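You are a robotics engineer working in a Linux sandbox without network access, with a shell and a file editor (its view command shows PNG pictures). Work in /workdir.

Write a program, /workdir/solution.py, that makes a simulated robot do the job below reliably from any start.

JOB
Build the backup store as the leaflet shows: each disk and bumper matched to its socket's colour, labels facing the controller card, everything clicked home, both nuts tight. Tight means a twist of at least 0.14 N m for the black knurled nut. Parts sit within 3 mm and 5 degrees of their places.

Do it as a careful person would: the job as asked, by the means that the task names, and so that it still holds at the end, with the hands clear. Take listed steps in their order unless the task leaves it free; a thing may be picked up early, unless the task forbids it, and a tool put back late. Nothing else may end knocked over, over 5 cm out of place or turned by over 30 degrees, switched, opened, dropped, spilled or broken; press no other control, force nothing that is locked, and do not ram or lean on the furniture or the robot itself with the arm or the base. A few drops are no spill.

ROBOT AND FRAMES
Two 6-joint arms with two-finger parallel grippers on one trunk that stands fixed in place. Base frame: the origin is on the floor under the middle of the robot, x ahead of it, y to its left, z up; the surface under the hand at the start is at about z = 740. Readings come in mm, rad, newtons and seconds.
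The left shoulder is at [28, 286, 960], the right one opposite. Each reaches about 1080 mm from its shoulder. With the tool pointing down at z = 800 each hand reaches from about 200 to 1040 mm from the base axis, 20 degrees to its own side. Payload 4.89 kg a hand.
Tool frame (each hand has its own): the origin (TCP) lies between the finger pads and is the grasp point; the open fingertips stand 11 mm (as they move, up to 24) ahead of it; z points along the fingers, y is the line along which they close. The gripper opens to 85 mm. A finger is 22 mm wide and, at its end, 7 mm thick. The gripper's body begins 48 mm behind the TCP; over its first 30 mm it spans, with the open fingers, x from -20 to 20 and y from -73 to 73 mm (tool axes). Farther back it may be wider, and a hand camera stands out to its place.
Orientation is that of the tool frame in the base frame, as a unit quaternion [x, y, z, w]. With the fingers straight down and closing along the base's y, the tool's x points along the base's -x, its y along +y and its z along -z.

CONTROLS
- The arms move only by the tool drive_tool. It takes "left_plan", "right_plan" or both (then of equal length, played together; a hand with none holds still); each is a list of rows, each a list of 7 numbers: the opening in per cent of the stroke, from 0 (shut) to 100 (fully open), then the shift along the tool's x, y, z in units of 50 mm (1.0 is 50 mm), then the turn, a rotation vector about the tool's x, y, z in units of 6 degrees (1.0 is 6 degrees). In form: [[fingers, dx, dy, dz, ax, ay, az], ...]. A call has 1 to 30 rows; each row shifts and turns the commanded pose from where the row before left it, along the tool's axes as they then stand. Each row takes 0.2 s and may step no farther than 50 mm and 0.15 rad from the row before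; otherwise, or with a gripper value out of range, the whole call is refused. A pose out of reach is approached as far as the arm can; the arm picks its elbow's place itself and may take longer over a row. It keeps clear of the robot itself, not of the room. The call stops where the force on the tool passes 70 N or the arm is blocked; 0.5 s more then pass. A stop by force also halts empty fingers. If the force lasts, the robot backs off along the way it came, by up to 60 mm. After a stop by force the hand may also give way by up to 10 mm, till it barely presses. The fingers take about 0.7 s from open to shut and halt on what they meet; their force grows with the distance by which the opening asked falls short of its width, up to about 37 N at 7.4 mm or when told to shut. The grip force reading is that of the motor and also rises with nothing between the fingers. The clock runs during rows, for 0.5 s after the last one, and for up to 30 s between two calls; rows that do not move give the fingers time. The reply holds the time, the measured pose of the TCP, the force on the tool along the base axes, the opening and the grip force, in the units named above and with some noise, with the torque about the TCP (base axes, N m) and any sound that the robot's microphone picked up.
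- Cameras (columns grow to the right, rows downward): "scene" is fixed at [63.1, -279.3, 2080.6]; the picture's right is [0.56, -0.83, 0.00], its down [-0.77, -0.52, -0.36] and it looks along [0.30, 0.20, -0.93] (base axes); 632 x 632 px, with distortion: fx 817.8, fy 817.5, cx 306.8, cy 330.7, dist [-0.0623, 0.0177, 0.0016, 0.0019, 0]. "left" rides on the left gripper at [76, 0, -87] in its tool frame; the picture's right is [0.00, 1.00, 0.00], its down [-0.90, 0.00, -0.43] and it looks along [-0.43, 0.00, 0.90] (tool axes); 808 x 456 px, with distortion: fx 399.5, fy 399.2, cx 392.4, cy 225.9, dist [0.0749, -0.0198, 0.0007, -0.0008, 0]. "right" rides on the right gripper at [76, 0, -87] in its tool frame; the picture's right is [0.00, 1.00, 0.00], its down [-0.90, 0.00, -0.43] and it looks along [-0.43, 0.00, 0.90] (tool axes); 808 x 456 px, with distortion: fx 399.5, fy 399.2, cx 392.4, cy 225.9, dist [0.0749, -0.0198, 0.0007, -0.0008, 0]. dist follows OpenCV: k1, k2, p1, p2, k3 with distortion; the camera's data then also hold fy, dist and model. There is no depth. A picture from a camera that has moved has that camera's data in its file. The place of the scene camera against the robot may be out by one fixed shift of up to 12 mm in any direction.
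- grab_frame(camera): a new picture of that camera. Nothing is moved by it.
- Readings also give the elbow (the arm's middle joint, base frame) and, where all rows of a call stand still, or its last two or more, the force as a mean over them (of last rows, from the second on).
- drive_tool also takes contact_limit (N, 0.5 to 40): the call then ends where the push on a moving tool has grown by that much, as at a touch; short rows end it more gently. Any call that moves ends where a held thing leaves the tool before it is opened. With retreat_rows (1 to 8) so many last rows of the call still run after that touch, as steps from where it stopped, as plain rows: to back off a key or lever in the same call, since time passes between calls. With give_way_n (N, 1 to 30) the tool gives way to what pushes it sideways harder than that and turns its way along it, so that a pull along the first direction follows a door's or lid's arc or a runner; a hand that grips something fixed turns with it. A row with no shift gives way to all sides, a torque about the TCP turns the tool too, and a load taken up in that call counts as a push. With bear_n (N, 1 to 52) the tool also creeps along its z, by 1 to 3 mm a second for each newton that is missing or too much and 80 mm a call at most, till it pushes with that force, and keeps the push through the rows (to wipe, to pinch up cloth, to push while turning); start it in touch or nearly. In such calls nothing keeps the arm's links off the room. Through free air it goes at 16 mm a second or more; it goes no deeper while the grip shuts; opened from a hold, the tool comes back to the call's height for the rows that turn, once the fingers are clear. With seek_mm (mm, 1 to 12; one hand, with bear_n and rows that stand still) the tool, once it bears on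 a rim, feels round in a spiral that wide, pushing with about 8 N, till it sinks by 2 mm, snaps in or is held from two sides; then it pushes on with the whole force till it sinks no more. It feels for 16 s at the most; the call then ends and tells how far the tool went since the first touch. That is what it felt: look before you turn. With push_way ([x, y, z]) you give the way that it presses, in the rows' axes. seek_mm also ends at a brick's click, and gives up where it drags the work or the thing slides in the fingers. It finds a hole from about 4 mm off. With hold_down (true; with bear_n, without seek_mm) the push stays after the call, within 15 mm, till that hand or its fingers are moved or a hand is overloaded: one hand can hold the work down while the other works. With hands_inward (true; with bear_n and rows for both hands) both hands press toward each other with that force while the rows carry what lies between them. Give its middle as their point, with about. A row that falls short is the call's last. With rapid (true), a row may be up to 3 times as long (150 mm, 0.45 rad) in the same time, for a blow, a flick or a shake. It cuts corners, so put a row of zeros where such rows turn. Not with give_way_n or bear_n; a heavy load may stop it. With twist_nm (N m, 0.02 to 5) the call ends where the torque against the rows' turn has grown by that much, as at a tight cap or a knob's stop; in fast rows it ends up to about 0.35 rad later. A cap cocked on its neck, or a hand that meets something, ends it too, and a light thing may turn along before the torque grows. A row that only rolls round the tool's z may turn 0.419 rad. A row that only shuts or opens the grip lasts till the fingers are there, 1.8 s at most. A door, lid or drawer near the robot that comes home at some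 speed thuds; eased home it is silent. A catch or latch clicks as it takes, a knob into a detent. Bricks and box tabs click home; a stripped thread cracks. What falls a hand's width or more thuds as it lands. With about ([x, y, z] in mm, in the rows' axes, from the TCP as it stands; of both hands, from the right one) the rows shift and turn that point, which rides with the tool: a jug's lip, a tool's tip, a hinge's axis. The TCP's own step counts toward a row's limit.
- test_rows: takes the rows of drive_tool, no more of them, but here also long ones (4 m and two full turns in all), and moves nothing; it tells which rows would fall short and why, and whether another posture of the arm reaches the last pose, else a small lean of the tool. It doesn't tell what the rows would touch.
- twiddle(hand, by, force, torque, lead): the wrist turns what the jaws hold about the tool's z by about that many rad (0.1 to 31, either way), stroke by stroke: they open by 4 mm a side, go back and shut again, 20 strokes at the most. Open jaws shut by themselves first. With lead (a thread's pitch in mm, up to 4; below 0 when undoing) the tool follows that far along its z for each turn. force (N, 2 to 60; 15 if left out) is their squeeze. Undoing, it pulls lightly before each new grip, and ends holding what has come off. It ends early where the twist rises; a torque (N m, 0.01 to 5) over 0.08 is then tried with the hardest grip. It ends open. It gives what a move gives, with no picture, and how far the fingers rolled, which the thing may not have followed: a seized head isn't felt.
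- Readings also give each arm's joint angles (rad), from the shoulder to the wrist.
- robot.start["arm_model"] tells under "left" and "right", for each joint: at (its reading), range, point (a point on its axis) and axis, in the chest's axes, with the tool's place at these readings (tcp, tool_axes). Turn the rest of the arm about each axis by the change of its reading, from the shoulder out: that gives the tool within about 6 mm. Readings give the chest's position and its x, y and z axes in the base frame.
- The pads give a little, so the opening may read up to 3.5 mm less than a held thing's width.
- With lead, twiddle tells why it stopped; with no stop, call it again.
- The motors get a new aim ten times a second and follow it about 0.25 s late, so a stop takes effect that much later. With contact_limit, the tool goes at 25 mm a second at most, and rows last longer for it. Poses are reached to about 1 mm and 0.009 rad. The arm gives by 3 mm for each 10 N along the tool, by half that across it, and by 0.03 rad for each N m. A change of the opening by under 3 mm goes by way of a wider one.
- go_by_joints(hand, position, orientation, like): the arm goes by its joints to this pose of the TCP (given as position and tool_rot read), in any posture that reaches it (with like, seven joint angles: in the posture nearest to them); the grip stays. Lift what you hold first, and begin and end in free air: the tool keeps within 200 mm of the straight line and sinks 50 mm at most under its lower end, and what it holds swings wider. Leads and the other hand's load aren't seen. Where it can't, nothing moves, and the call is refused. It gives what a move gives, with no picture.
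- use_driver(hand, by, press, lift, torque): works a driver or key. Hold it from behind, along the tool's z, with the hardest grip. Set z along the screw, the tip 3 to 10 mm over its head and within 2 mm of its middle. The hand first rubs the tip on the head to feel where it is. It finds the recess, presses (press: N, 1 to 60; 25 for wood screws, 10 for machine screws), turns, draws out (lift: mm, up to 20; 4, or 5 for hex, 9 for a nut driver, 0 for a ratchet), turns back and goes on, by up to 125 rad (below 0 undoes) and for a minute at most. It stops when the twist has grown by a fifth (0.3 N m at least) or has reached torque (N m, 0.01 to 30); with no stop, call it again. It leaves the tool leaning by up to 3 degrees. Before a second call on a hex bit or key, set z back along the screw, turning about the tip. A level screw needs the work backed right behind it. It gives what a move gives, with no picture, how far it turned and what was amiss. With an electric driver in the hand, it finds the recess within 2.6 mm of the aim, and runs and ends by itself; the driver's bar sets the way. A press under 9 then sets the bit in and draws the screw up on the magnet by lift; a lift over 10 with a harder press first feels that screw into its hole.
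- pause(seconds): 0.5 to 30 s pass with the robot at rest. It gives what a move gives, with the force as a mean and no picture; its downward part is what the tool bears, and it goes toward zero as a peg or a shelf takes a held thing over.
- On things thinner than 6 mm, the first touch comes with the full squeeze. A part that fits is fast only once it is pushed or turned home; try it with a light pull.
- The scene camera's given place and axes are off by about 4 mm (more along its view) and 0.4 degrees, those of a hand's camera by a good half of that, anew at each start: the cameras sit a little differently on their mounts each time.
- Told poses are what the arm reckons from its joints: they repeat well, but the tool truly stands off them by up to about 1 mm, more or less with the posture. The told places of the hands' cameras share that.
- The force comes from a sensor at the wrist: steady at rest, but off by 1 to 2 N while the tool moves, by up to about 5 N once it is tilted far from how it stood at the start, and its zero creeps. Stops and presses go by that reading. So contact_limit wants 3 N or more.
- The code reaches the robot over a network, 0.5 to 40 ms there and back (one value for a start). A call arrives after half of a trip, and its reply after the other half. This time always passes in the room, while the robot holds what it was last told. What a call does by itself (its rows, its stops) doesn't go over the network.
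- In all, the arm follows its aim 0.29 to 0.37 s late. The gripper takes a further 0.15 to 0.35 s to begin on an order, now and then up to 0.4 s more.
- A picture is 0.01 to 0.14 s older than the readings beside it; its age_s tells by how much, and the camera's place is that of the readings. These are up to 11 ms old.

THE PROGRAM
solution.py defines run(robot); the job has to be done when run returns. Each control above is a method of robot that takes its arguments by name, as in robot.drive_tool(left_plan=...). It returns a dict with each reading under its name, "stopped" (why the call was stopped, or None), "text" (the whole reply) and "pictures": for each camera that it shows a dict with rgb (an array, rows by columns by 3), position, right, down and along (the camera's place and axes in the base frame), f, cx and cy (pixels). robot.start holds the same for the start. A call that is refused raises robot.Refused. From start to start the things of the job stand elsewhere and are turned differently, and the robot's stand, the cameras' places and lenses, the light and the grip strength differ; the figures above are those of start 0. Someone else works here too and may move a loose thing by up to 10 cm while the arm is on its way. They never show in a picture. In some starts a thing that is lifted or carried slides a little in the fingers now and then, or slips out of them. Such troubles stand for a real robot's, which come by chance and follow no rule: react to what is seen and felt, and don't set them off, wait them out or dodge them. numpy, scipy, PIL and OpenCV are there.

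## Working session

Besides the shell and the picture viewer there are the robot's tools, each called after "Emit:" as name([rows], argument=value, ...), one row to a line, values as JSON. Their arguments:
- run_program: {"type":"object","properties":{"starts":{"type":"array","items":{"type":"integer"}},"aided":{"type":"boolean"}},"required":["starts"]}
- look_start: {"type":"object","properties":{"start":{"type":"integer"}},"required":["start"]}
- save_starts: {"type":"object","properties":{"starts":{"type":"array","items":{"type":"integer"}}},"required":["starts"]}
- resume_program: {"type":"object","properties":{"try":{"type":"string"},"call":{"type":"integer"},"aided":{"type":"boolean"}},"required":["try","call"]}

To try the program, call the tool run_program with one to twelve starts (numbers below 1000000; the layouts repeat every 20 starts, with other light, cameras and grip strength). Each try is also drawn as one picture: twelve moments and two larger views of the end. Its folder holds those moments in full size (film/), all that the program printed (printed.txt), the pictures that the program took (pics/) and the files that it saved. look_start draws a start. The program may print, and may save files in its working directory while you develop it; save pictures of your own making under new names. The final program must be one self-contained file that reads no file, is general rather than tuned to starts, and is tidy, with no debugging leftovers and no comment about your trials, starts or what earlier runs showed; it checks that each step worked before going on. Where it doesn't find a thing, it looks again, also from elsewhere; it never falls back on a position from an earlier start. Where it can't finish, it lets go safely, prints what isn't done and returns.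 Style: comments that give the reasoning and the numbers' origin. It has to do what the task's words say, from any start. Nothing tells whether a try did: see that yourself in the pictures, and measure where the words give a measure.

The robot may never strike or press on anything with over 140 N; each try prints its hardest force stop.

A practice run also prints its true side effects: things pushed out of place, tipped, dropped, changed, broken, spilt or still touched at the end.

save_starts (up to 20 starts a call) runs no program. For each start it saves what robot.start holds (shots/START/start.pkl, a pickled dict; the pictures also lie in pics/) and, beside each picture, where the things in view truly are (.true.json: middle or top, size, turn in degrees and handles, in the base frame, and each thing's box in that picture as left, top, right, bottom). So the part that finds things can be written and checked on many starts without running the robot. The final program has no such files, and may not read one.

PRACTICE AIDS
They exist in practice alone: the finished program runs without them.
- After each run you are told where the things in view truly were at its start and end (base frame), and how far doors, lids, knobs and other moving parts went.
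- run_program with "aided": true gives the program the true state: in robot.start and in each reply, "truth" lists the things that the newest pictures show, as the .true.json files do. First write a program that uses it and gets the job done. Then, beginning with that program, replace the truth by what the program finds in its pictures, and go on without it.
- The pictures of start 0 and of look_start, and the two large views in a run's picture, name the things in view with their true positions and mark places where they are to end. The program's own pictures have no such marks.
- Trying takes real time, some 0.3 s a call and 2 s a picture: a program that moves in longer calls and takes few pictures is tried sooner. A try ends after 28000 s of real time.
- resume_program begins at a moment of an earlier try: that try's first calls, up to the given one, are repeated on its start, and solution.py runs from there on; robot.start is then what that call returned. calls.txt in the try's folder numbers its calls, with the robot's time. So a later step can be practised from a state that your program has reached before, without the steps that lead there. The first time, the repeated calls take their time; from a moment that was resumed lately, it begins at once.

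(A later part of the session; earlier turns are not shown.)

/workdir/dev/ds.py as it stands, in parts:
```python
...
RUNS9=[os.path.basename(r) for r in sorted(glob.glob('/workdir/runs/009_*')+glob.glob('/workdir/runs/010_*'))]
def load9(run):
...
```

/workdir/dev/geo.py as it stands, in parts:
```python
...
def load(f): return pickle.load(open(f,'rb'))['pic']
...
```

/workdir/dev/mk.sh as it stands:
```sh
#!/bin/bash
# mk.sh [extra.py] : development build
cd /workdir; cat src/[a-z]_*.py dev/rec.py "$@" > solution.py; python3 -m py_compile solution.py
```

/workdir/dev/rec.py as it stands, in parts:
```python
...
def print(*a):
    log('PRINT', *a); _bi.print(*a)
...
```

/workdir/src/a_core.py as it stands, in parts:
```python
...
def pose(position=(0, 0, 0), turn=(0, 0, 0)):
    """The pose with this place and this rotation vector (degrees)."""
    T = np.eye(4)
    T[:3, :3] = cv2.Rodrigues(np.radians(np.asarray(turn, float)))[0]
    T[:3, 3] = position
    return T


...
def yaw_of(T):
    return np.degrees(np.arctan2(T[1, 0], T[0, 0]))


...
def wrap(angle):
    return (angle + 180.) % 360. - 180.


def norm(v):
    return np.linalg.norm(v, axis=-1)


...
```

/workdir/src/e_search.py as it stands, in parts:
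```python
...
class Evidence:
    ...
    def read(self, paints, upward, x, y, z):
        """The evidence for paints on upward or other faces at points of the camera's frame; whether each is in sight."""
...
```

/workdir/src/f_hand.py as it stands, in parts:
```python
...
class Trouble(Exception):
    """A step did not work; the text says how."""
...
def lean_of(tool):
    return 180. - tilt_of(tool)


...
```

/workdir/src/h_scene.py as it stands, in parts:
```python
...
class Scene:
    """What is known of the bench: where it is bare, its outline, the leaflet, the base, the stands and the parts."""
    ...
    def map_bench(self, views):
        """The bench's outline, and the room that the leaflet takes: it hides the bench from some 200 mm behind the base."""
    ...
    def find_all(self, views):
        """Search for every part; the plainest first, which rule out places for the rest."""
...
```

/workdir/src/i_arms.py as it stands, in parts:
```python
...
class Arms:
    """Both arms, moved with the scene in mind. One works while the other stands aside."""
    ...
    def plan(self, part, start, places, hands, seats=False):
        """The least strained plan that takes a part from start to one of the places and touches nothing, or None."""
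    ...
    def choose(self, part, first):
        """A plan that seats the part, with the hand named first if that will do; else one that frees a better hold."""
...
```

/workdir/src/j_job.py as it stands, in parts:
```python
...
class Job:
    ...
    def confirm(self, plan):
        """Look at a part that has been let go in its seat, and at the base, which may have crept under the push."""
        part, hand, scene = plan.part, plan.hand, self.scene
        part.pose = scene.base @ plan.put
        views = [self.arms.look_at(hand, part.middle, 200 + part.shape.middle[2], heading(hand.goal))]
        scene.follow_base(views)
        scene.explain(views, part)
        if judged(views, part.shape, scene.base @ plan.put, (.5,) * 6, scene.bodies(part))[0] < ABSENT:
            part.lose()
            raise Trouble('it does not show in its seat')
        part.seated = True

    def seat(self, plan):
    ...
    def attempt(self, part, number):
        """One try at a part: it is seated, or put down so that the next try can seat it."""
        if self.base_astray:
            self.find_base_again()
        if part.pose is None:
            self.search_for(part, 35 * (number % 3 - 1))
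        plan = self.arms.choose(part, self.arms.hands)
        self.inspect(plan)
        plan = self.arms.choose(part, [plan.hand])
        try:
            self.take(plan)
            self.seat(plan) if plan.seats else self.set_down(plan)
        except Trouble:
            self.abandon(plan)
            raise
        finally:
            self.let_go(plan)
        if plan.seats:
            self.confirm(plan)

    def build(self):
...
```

```bash
cd /workdir && cat dev/s3.py dev/p1.py dev/ds.py; sed -n 1,146p dev/dv.py | head -150; ls runs; ls runs/009_start0 | head -30
```

```text
exec(open('/workdir/dev/ds.py').read())
import time
for run in RUNS9[int(sys.argv[1])::2]:
    vs,things,tr=load9(run); t0=time.time(); sc=Scene()
    ov=[v for v in lds(run,'*over*')]; sc.find_base(ov); Bt=[t[2] for t in things if t[0]=='base'][0]; e=inv(Bt)@sc.base
    vs=[v for v in vs if 'card' not in v.name and 'over' not in v.name]
    sc.base=pickle.load(open(f'runs/{run}/cal.pk','rb'))[0]; sc.outline=bench_outline(vs); sc.find_all(vs); out=[]
    for p in sc.parts:
        if p.pose is None: out.append(p.name+' NONE'); continue
        Ts=[t[2] for t in things if t[0]==p.name.replace('bar','top bar')]
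        sh=sorted(p.shown,key=lambda s:-s[0]); far=[s[0] for s in sh if norm(s[1][:2,3]-p.pose[:2,3])>25]
        r='%s %.2f'%(p.name[:2]+p.name[-1],sh[0][0])+('/%.2f'%far[0] if far else '')
        if Ts:
            d,a=min((norm(T[:2,3]-p.pose[:2,3]),min(abs(wrap(yaw_of(T)+t-yaw_of(p.pose))) for t in p.turns)) for T in Ts)
            if d>2 or a>3: r+=' ERR(%.0f,%.0f)'%(d,a)
        out.append(r)
    print(run[9:],'%.0fs base %s %.0f'%(time.time()-t0,['%.2f'%f[0] for f in sc.base_found],norm(e[:2,3])),' '.join(out))
    pickle.dump((sc.base,sc.outline,[(p.name,p.pose) for p in sc.parts]),open(f'runs/{run}/scene.pk','wb'))
exec(open('/workdir/dev/ds.py').read())
import time
class FakeRobot:
    def __init__(s,i): s.start=pickle.load(open(f'/workdir/shots/{i}/start.pkl','rb'))
for run in RUNS9[int(sys.argv[1])::2]:
    vs,things,tr=load9(run); sc=Scene(); vs=[v for v in vs if 'card' not in v.name and 'over' not in v.name]
    base,_,ps=pickle.load(open(f'runs/{run}/scene.pk','rb')); sc.base=base; sc.map_bench(vs)
    for p,(n,T) in zip(sc.parts,ps): p.pose=T
    for kind,stand in dict(disk=DISK_RACK, filter=FAN_RACK, backplane=BLOCK).items():
        some=[p for p in sc.parts if p.name.endswith(kind)]
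        sc.stands.append((stand, shift(*np.mean([p.pose[:2,3] for p in some],0), BENCH_Z) @ spin(yaw_of(some[0].pose))))
    A=Arms(FakeRobot(int(run[9:])),sc); L=sc.leaflet[0][1]; out=[]; t0=time.time()
    for p in sc.parts:
        try:
            pl=A.choose(p); t=pl.pick@pl.hold.tool
            out.append('%s:%s w%.0f c%.1f l%.0f h%.0f>%.0f m%d'%(p.name[:2]+p.name[-1],pl.hand.name[0],pl.hold.width,pl.hold.cost,lean_of(t),heading(t),heading(sc.base@pl.put@pl.hold.tool),pl.margin))
        except Trouble: out.append(p.name+' NONE')
        p.seated=True
    print(run,'leaflet %.0f %.0f'%(L[0,3]-base[0,3],yaw_of(L)),'%.0fs'%(time.time()-t0),' | '.join(out))
# dataset from runs/005: calibrated views and true poses
exec(open('/workdir/dev/dv.py').read())
def tpose(t): return shift(*t['centre'][:2], t['foot_top_z'][0]) @ spin(t['yaw'])
def shape_for(n):
    c=n.split()[0]
    if 'base' in n: return 'base',BASE
    if 'banded' in n: return c+' disk',DISKS[c]
    if 'bumper' in n: return c+' bumper',BUMPERS[c]
    for k,s in (('backplane',BACKPLANE),('wall',WALL),('fan',FAN),('filter',FILTER),('card',CARD),('top bar',BAR),('nut',NUT)):
        if k in n and 'rack' not in n and 'block' not in n: return k,s
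    return None,None
DISKS={c:disk_shape(c) for c in SOCKET_X}; BUMPERS={c:bumper_shape(c) for c in SOCKET_X}
def load5(k):
    run='005_start%d'%k; vs=lds(run); tr=pickle.load(open(f'/workdir/runs/{run}/truth.pk','rb')); out=[]
    for t in tr:
        n,s=shape_for(t['name'])
        if s is None: continue
        T=tpose(t)
        if n=='card': T=T@shift(-3)
        if all(o[0]!=n or norm(o[2][:3,3]-T[:3,3])>5 for o in out): out.append((n,s,T))
    B=[o[2] for o in out if o[0]=='base'][0]
    for h in ('left','right'):
        w=[v for v in vs if v.hand==h]
        b,m,sh=calibrate([v for v in w if 'cal' in v.name or 'side' in v.name],B,MOUNT_)
        for v in w: v.camera=v.tool@m
    return vs,out,tr
RUNS9=[os.path.basename(r) for r in sorted(glob.glob('/workdir/runs/009_*')+glob.glob('/workdir/runs/010_*'))]
def load9(run):
    vs=lds(run); tr=pickle.load(open(f'/workdir/runs/{run}/truth.pk','rb')); out=[]
    Lb,Lm,Rb,Rm=pickle.load(open(f'/workdir/runs/{run}/cal.pk','rb'))
    for v in vs: v.camera=v.tool@(Lm if v.hand=='left' else Rm)
    for t in tr:
        n,s=shape_for(t['name'])
        if s is None: continue
        T=tpose(t)
        if n=='card': T=T@shift(-3)
        if all(o[0]!=n or norm(o[2][:3,3]-T[:3,3])>5 for o in out): out.append((n,s,T))
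    return vs,out,tr
import sys,os,pickle,glob,json
import numpy as np, cv2
np.set_printoptions(precision=2,suppress=True,linewidth=170)
for f in sorted(glob.glob('/workdir/src/[a-z]_*.py')): exec(compile(open(f).read(),f,'exec'))
def loadview(f):
    d=pickle.load(open(f,'rb')); p=d['pic']; s=d['state']
    h=min(('left','right'),key=lambda h:abs(norm(np.array(s[h+'_position'])-p['position'])-115))
    T=np.eye(4); T[:3,:3]=Rotation.from_quat(s[h+'_tool_rot']).as_matrix(); T[:3,3]=s[h+'_position']
    v=View(p,h,T,s[h+'_grip_width']); v.name=os.path.basename(f)[:-4]; v.state=s
    return v
def draw(o,s=3,crop=True,T=None):
    v=o.view; im=cv2.resize((255*(np.clip(v.image,0,255)/255.)**.75).astype('u1')[:,:,::-1],None,fx=s,fy=s,interpolation=cv2.INTER_CUBIC)
    at=o.at if T is None else v.project(apply(T,o.points))
    for a,f,w,n in zip(at,o.found,o.weight,o.across):
        r=abs((a-f)@n)
        c=(0,255,0) if w>0 and r<.5 else (0,255,255) if w>0 and r<1 else (0,0,255) if w>0 else (255,0,255)
        cv2.circle(im,tuple(int(round(16*q)) for q in (a+.5)*s-.5),20,c,-1,cv2.LINE_AA,4)
    if crop and len(at):
        lo=np.maximum(at.min(0)-15,0)*s; hi=(at.max(0)+15)*s
        im=im[int(lo[1]):int(hi[1]),int(lo[0]):int(hi[0])]
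    im=np.ascontiguousarray(im)
    cv2.putText(im,getattr(v,'name',''),(3,12),0,.45,(0,255,255))
    return im
def mosaic(ims,out,W=1600):
    rows=[];cur=[];w=0
    for i in ims:
        if i.shape[1]>W: i=cv2.resize(i,None,fx=W/i.shape[1],fy=W/i.shape[1],interpolation=cv2.INTER_AREA)[:,:W]
        if w+i.shape[1]>W: rows.append(cur);cur=[];w=0
        cur.append(i);w+=i.shape[1]
    rows.append(cur); o=[]
    for r in rows:
        h=max(i.shape[0] for i in r); m=np.zeros((h,W,3),'u1'); x=0
        for i in r: m[:i.shape[0],x:x+i.shape[1]]=i; x+=i.shape[1]
        o.append(m)
    cv2.imwrite(out,np.vstack(o))
def pv(v,T,axes,off,ra,rb,s=6,grid=10,gamma=.7):
    """plane view in object frame T; axes e.g. (0,1); off = coordinate of the third axis"""
    a=np.arange(ra[0],ra[1],1/s); b=np.arange(rb[1],rb[0],-1/s); aa,bb=np.meshgrid(a,b)
    P=np.full(aa.shape+(3,),float(off)); P[...,axes[0]]=aa; P[...,axes[1]]=bb
    uv=v.project(apply(T,P)).astype('f4')
    im=cv2.remap(np.clip(v.image,0,255).astype('u1')[:,:,::-1].copy(),uv,None,cv2.INTER_CUBIC)
    im=(255*(im/255.)**gamma).astype('u1'); ov=im.copy()
    for t in range(int(np.ceil(ra[0]/grid))*grid,int(ra[1])+1,grid):
        c=int(round((t-ra[0])*s)); cv2.line(ov,(c,0),(c,im.shape[0]),(0,0,255),1)
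        for i in (im,ov): cv2.putText(i,str(t),(c+1,10),0,.35,(0,255,255))
    for t in range(int(np.ceil(rb[0]/grid))*grid,int(rb[1])+1,grid):
        c=int(round((rb[1]-t)*s)); cv2.line(ov,(0,c),(im.shape[1],c),(0,0,255),1)
        for i in (im,ov): cv2.putText(i,str(t),(1,c-1),0,.35,(0,255,255))
    return cv2.addWeighted(im,.7,ov,.3,0)
def dimfit(views,make,P,T0s,sigT,sigP=2.,cams=None,reaches=(4,2,1.5,1.5),others=(),perview=(.3,.3,.3,.03,.03,.03),fixed=(),bias=True,quiet=False):
    """fit named dimensions P (dict) + object poses T0s (list; all of the same shape) + per-view camera noise (+ per-hand camera fix when cams is a dict)"""
    names=list(P); p0=np.array([P[n] for n in names],float)
    nP=len(names); nT=len(T0s); hands=sorted(cams) if cams is not None else []
    sig=np.r_[[0 if n in fixed else sigP for n in names],np.tile(sigT,nT),np.tile([3,3,3,.5,.5,.5],len(hands)),.5 if bias else 0,np.tile(perview,len(views))]
    x=np.zeros(len(sig)); iT=nP; iH=iT+6*nT; iB=iH+6*len(hands); iV=iB+1
    cam0=[v.camera if cams is None else v.told for v in views]
    def cam(x,k):
        c=cam0[k]
        if cams is not None:
            j=iH+6*hands.index(views[k].hand); c=c@pose(x[j:j+3],x[j+3:j+6])
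        j=iV+6*k; return c@pose(x[j:j+3],x[j+3:j+6])
    Tof=lambda x,i:nudged(T0s[i],x[iT+6*i:iT+6*i+6],T0s[i][:3,3])
    mk=lambda x:make(dict(zip(names,p0+x[:nP])))
    for reach in reaches:
        S=mk(x); dB=[]
        for k in range(nP):
            y=x.copy(); y[k]+=.01; dB.append((mk(y).blocks-S.blocks)/.01)
        dB=np.array(dB).reshape(nP,len(S.blocks),2,3); items=[]
        for k,v in enumerate(views):
            v.camera=cam(x,k)
            for i in range(nT):
                o=Outline(v,S,Tof(x,i),list(others)+[(S,Tof(x,j)) for j in range(nT) if j!=i],reach).match(reach)
                if not len(o.points): continue
                t=(o.points[:,None]-S.blocks[None,:,0])/np.maximum(S.blocks[:,1]-S.blocks[:,0],1e-6)
                ins=np.all((t>-1e-6)&(t<1+1e-6),2); on=((abs(t)<1e-6)|(abs(t-1)<1e-6)).sum(2)*1.
                rr=np.hypot(t[...,0]-.5,t[...,1]-.5); on[:,len(S.boxes):]=np.where(abs(rr-.5)<1e-6,3,0)[:,len(S.boxes):]
                b=(ins*on).argmax(1); t=t[np.arange(len(b)),b]
                D=dB[:,b,0]*(1-t)+dB[:,b,1]*t
                items.append((k,i,o,D,np.sign(o.change.sum(1))))
        xl=x.copy()
        def res(x,it):
            k,i,o,D,sg=it; pts=o.points+np.tensordot(x[:nP]-xl[:nP],D,1)
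            return np.sum((o.view.pixels(apply(inv(cam(x,k))@Tof(x,i),pts))-o.found)*o.across,1)+sg*x[iB]
        for cut in (max(2.5,reach),max(1.5,reach/2),max(1,reach/3)):
            H=np.zeros((len(x),len(x))); g=np.zeros(len(x)); allr=[]
            for it in items:
                k,i,o=it[:3]; idx=list(range(nP))+list(range(iT+6*i,iT+6*i+6))+[iB]+list(range(iV+6*k,iV+6*k+6))
                if cams is not None: j=iH+6*hands.index(views[k].hand); idx+=list(range(j,j+6))
                idx=[j for j in idx if sig[j]>0]
                r=res(x,it); J=[]
                for j in idx:
                    y=x.copy(); y[j]+=1e-3; J.append((res(y,it)-r)/1e-3)
                J=np.array(J).T; w=o.weight*np.maximum(1-(r/cut)**2,0)**2/.5**2
                H[np.ix_(idx,idx)]+=J.T@(w[:,None]*J); g[idx]+=J.T@(w*r); allr.append(r[o.weight>0])
            fr=np.flatnonzero(sig>0); Hf=H[np.ix_(fr,fr)]+np.diag(sig[fr]**-2.)
            x[fr]-=np.linalg.solve(Hf,g[fr]+x[fr]/sig[fr]**2)
    sd=np.zeros(len(x)); sd[fr]=np.sqrt(np.diag(np.linalg.inv(Hf))); r=np.concatenate(allr)
    if not quiet:
        print('rms %.2f inl %.2f n %d bias %.2f'%(r[abs(r)<1].std(),np.mean(abs(r)<1),len(r),x[iB]))
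        print('  '.join('%s=%.2f(%.2f)'%(n,p0[k]+x[k],sd[k]) for k,n in enumerate(names)))
        for i in range(nT): print('pose',Tof(x,i)[:3,3],turn_of(Tof(x,i)))
    for j,h in enumerate(hands): cams[h]=pose(x[iH+6*j:iH+6*j+3],x[iH+6*j+3:iH+6*j+6]); print(h,x[iH+6*j:iH+6*j+6])
    for k,v in enumerate(views): v.camera=cam(x,k)
    return mk(x),[Tof(x,i) for i in range(nT)],x[iV:].reshape(-1,6)
MOUNT_=np.eye(4); MOUNT_[:3,:3]=np.array([[0,1,0],[-.90259,0,-.43051],[-.43051,0,.90259]]).T; MOUNT_[:3,3]=[76,0,-87]
def toolmode(v):
    v.tool[:3,:3]=v.told[:3,:3]@MOUNT_[:3,:3].T; v.told=v.tool@MOUNT_; v.camera=v.told; return v
def shotview(i,h):
    s=pickle.load(open(f'/workdir/shots/{i}/start.pkl','rb'))
    T=np.eye(4); T[:3,:3]=Rotation.from_quat(s[h+'_tool_rot']).as_matrix(); T[:3,3]=s[h+'_position']
    v=View(s['pictures'][h],h,T,s[h+'_grip_width']); v.name=f'{i}{h}'; return toolmode(v)
FIX0={'left':pose([-.3,1.9,-1.9],[-.14,0,-.2]),'right':pose([-.1,-1.,1.3],[-.3,-.1,.2])}
def lv(n,run='runs/003_start0/'):
    v=loadview(run+n+'.pkl'); v.camera=v.told@FIX0[v.hand]; return v
def ld(f):
    d=pickle.load(open(f,'rb')); t=d['told']
    v=View(dict(rgb=d['rgb'],position=t[:3,3],right=t[:3,0],down=t[:3,1],along=t[:3,2],f=d['focal'][0],fy=d['focal'][1],cx=d['centre'][0],cy=d['centre'][1],dist=d['dist']),d['hand'],d['tool'],d['opening'])
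    v.camera=d['camera']; v.name=os.path.basename(f)[:-5]; v.extra=d; return v
def lds(run,pat='*'):
    return [ld(f) for f in sorted(glob.glob(f'/workdir/runs/{run}/{pat}.view'))]
def bgr(v,s=1,raw=False,gamma=1):
    im=(v.raw if raw else np.clip(v.image,0,255))[:,:,::-1]; im=(255*(im/255.)**gamma).astype('u1')
    im=np.ascontiguousarray(cv2.resize(im,None,fx=s,fy=s,interpolation=cv2.INTER_AREA if s<1 else cv2.INTER_CUBIC))
    cv2.putText(im,getattr(v,'name',''),(3,12),0,.45,(0,255,255)); return im
def wire(v,S,T,s=2,pad=25,gamma=.6,box=None,others=()):
    """all visible edge points of a shape drawn small over an enlarged picture"""
    eye=v.camera[:3,3]; pts,_=S.edges(apply(inv(T),eye)); w=apply(T,pts); at=v.project(w)
    d=cast([(S,T)]+list(others)+gripper_bodies(v),eye,unit(w-eye))[0]; at=at[(d>norm(w-eye)-1)&v.inside(at)]
    im=bgr(v,s,gamma=gamma)
    for a in at: cv2.circle(im,tuple(int(round(16*q)) for q in (a+.5)*s-.5),14,(0,255,255),-1,cv2.LINE_AA,4)
    lo,hi=(np.maximum(at.min(0)-pad,0),at.max(0)+pad) if box is None else np.reshape(box,(2,2))
    im=np.ascontiguousarray(im[int(lo[1]*s):int(hi[1]*s),int(lo[0]*s):int(hi[0]*s)]); cv2.putText(im,v.name,(3,12),0,.45,(0,0,255)); return im
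def shape_of(name):
    n=name.split('_')[2]
    if 'disk' in n: return disk_shape(n.split('-')[0])
    if 'bumper' in n: return bumper_shape(n.split('-')[0])
    return globals()[n.upper()]
_PARTS=parts_in_order()
def scene_of(v):
    st=v.extra['state']; sc=Scene.__new__(Scene); sc.parts=[dataclasses.replace(p) for p in _PARTS]; sc.base=st['base']; sc.outline=st['outline']
    for p,(n,T,seated,last) in zip(sc.parts,st['parts']): p.pose,p.seated,p.last=T,seated,last
    sc.stands=[([DISK_RACK,FAN_RACK,BLOCK][k],T) for k,T in st['stands']]
    sc.leaflet=[(Shape(blunt=[('unknown',*b.T.ravel())]),T) for b,T in st['leaflet']]
    sc.bare=st.get('bare')
    for p,T in zip(sc.parts,st.get('slots',[])): p.slot=T
    return sc
002_start0
003_start0
004_start0
005_start1
005_start11
005_start13
005_start14
005_start18
005_start2
005_start3
005_start4
005_start5
005_start6
005_start8
005_start9
006_start0
007_start0
008_start1
008_start10
008_start2
008_start3
008_start4
008_start5
008_start6
008_start7
009_start0
009_start12
010_start13
010_start15
010_start16
010_start17
010_start19
010_start5
011_start0
011_start2
001_l_over.view
002_l_over.view
003_l_cal.view
004_l_cal.view
005_l_cal.view
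006_l_cal.view
007_l_wide.view
008_l_wide.view
009_r_cal.view
010_r_cal.view
011_r_cal.view
012_r_cal.view
013_r_wide.view
014_r_wide.view
015_r_card.view
cal.pk
calls.txt
film
film.png
log.txt
pics
printed.txt
scene.pk
solution.py
truth.pk
```

```bash
cd /workdir && cat > dev/p1.py <<'EOF'
exec(open('/workdir/dev/ds.py').read())
import time
class FakeRobot:
    def __init__(s,i): s.start=pickle.load(open(f'/workdir/shots/{i}/start.pkl','rb'))
for run in RUNS9[int(sys.argv[1])::2]:
    vs,things,tr=load9(run); sc=Scene(); t0=time.time()
    vs=[v for v in vs if 'card' not in v.name and 'over' not in v.name]
    sc.base=pickle.load(open(f'runs/{run}/cal.pk','rb'))[0]; sc.map_bench(vs); sc.find_all(vs); out=[]
    for p in sc.parts:
        if p.pose is None: out.append(p.name+' NONE'); continue
        Ts=[t[2] for t in things if t[0]==p.name.replace('bar','top bar')]
        if Ts:
            d,a=min((norm(T[:2,3]-p.pose[:2,3]),min(abs(wrap(yaw_of(T)+t-yaw_of(p.pose))) for t in p.turns)) for T in Ts)
            if d>2 or a>3: out.append(p.name+' ERR(%.0f,%.0f)'%(d,a))
    print(run,'survey %.0fs'%(time.time()-t0),out); del vs
    A=Arms(FakeRobot(int(run[9:])),sc); out=[]; t0=time.time()
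    for p in sc.parts:
        if p.pose is None: continue
        try:
            pl=A.choose(p,A.hands); t=pl.pick@pl.hold.tool
            out.append('%s:%s%s w%.0f c%.1f l%.0f m%d'%(p.name[:2]+p.name[-1],pl.hand.name[0],'' if pl.seats else ' RELAY',pl.hold.width,pl.hold.cost,lean_of(t),pl.margin))
        except Trouble: out.append(p.name+' NONE')
        p.seated=True
    print('   %.0fs'%(time.time()-t0),' | '.join(out),flush=True)
EOF
export OMP_NUM_THREADS=1; (python3 dev/p1.py 0 > /tmp/p0.txt 2>&1 & python3 dev/p1.py 1 > /tmp/p1.txt 2>&1; wait); cat /tmp/p0.txt /tmp/p1.txt
```

```text
009_start0 survey 89s []
   11s bae:r w37 c0.5 l0 m7 | wal:l w12 c-0.0 l0 m7 | wal:l w12 c-0.0 l0 m7 | fan:r w70 c0.0 l0 m7 | fir:r w24 c0.5 l0 m7 | cad:r w56 c0.0 l0 m7 | yek:l w70 c0.0 l0 m7 | blk:l w70 c0.0 l0 m7 | grk:l w70 c0.0 l0 m7 | rek:l w70 c0.0 l0 m7 | yer:r w76 c0.8 l0 m7 | blr:r w76 c0.8 l0 m7 | grr:r w76 c0.8 l0 m7 | rer:r w76 c0.8 l0 m7 | bar:l w12 c0.3 l0 m7 | nut:r w22 c0.9 l0 m7 | nut:r w22 c0.9 l0 m7
010_start13 survey 85s []
   9s bae:r w37 c0.5 l0 m7 | wal:l w12 c-0.0 l0 m7 | wal:l w12 c-0.0 l0 m7 | fan:r w70 c0.0 l0 m7 | fir:r w24 c0.5 l0 m7 | cad:r w56 c0.0 l0 m7 | yek:l w70 c0.0 l0 m7 | blk:l w70 c0.0 l0 m7 | grk:l w70 c0.0 l0 m7 | rek:l w70 c0.0 l0 m7 | yer:r w76 c0.8 l0 m7 | blr:r w76 c0.8 l0 m7 | grr:r w76 c0.8 l0 m7 | rer:r w76 c0.8 l0 m7 | bar:r w12 c0.3 l0 m7 | nut:r w22 c0.9 l0 m7 | nut:r w22 c0.9 l0 m7
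010_start16 survey 87s []
   10s bae:l w37 c0.5 l0 m7 | wal:l w12 c-0.0 l0 m7 | wal:l w12 c0.2 l0 m7 | fan:r w70 c0.0 l0 m7 | fir:r w24 c0.5 l0 m7 | cad:r w56 c0.0 l0 m7 | yek:l w70 c0.0 l0 m7 | blk:l w70 c0.0 l0 m7 | grk:l w70 c0.0 l0 m7 | rek:l w70 c0.0 l0 m7 | yer:r w76 c0.8 l0 m7 | blr:r w76 c0.8 l0 m7 | grr:r w76 c0.8 l0 m7 | rer:r w76 c0.8 l0 m7 | bar:l w12 c0.3 l0 m7 | nut:l w22 c0.9 l0 m7 | nut:r w22 c0.9 l0 m7
010_start19 survey 89s ['nut ERR(1,7)', 'nut ERR(0,7)']
   10s bae:r w37 c0.5 l0 m7 | wal:l w12 c-0.0 l0 m7 | wal:l w12 c-0.0 l0 m7 | fan:r w70 c0.0 l0 m7 | fir:r w24 c0.5 l0 m7 | cad:r w56 c0.0 l0 m7 | yek:r w70 c0.0 l0 m7 | blk:l w70 c0.0 l0 m7 | grk:r w70 c0.0 l0 m7 | rek:l w70 c0.0 l0 m7 | yer:r w76 c0.8 l0 m7 | blr:r w76 c0.8 l0 m7 | grr:r w76 c0.8 l0 m7 | rer:r w76 c0.8 l0 m7 | bar:r w12 c0.3 l0 m7 | nut:r w22 c0.9 l0 m7 | nut:r w22 c0.9 l0 m7
009_start12 survey 92s []
   10s bae:l w37 c0.5 l0 m7 | wal:l w12 c-0.0 l0 m7 | wal:l w12 c0.2 l0 m7 | fan:r w70 c0.0 l0 m7 | fir:r w24 c0.5 l0 m7 | cad:r w56 c0.0 l0 m7 | yek:l w70 c0.0 l0 m7 | blk:l w70 c0.0 l0 m7 | grk:l w70 c0.0 l0 m7 | rek:l w70 c0.0 l0 m7 | yer:r w76 c0.8 l0 m7 | blr:r w76 c0.8 l0 m7 | grr:l w76 c0.8 l0 m7 | rer:r w76 c0.8 l0 m7 | bar:l w12 c0.3 l0 m7 | nut:r w22 c0.9 l0 m7 | nut:r w22 c0.9 l0 m7
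010_start15 survey 84s ['red disk ERR(2,1)']
   9s bae:r w37 c0.5 l0 m7 | wal:r w12 c-0.0 l0 m7 | wal:l w12 c-0.0 l0 m7 | fan:r w70 c0.0 l0 m7 | fir:r w24 c0.5 l0 m7 | cad:r w56 c0.0 l0 m7 | yek:l w70 c0.0 l0 m7 | blk:l w70 c0.0 l0 m7 | grk:r w70 c0.0 l0 m7 | rek:l w70 c0.0 l0 m7 | yer:r w76 c0.8 l0 m7 | blr:r w76 c0.8 l0 m7 | grr:r w76 c0.8 l0 m7 | rer:r w76 c0.8 l0 m7 | bar:r w12 c0.3 l0 m7 | nut:r w22 c0.9 l0 m7 | nut:r w22 c0.9 l0 m7
010_start17 survey 84s []
   11s bae:l w37 c0.5 l0 m7 | wal:l w12 c-0.0 l0 m7 | wal:l w12 c0.2 l0 m7 | fan:l w70 c0.0 l0 m7 | fir:l w24 c0.5 l0 m7 | cad:r w56 c0.0 l0 m7 | yek:l w70 c0.0 l0 m7 | blk:l w70 c0.0 l0 m7 | grk:l w70 c0.0 l0 m7 | rek:l w70 c0.0 l0 m7 | yer:r w76 c0.8 l0 m7 | blr:r w76 c0.8 l0 m7 | grr:l w76 c0.8 l0 m7 | rer:l w76 c0.8 l0 m7 | bar:l w12 c0.3 l0 m7 | nut:l w22 c0.9 l0 m7 | nut:r w22 c0.9 l0 m7
010_start5 survey 88s []
   10s bae:l w37 c0.5 l0 m7 | wal:l w12 c-0.0 l0 m7 | wal:l w12 c-0.0 l0 m7 | fan:r w70 c0.0 l0 m7 | fir:r w24 c0.5 l0 m7 | cad:r w56 c0.0 l0 m7 | yek:l w70 c0.0 l0 m7 | blk:l w70 c0.0 l0 m7 | grk:l w70 c0.0 l0 m7 | rek:l w70 c0.0 l0 m7 | yer:r w76 c0.8 l0 m7 | blr:r w76 c0.8 l0 m7 | grr:r w76 c0.8 l0 m7 | rer:r w76 c0.8 l0 m7 | bar:r w12 c0.3 l0 m7 | nut:l w22 c0.9 l0 m7 | nut:r w22 c0.9 l0 m7
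```

```bash
cd /workdir && python3 - <<'EOF'
import re
s=open('src/j_job.py').read()
s=s.replace("""        if plan.seats:
            self.confirm(plan)
""","""        if plan.seats and not part.thread:              # a nut's twist has proved more than a look could
            self.confirm(plan)
        part.seated = plan.seats
""")
s=s.replace("""            raise Trouble('it does not show in its seat')
        part.seated = True
""","""            raise Trouble('it does not show in its seat')
""")
open('src/j_job.py','w').write(s)
EOF
dev/mk.sh
```

```text
(no output)
```

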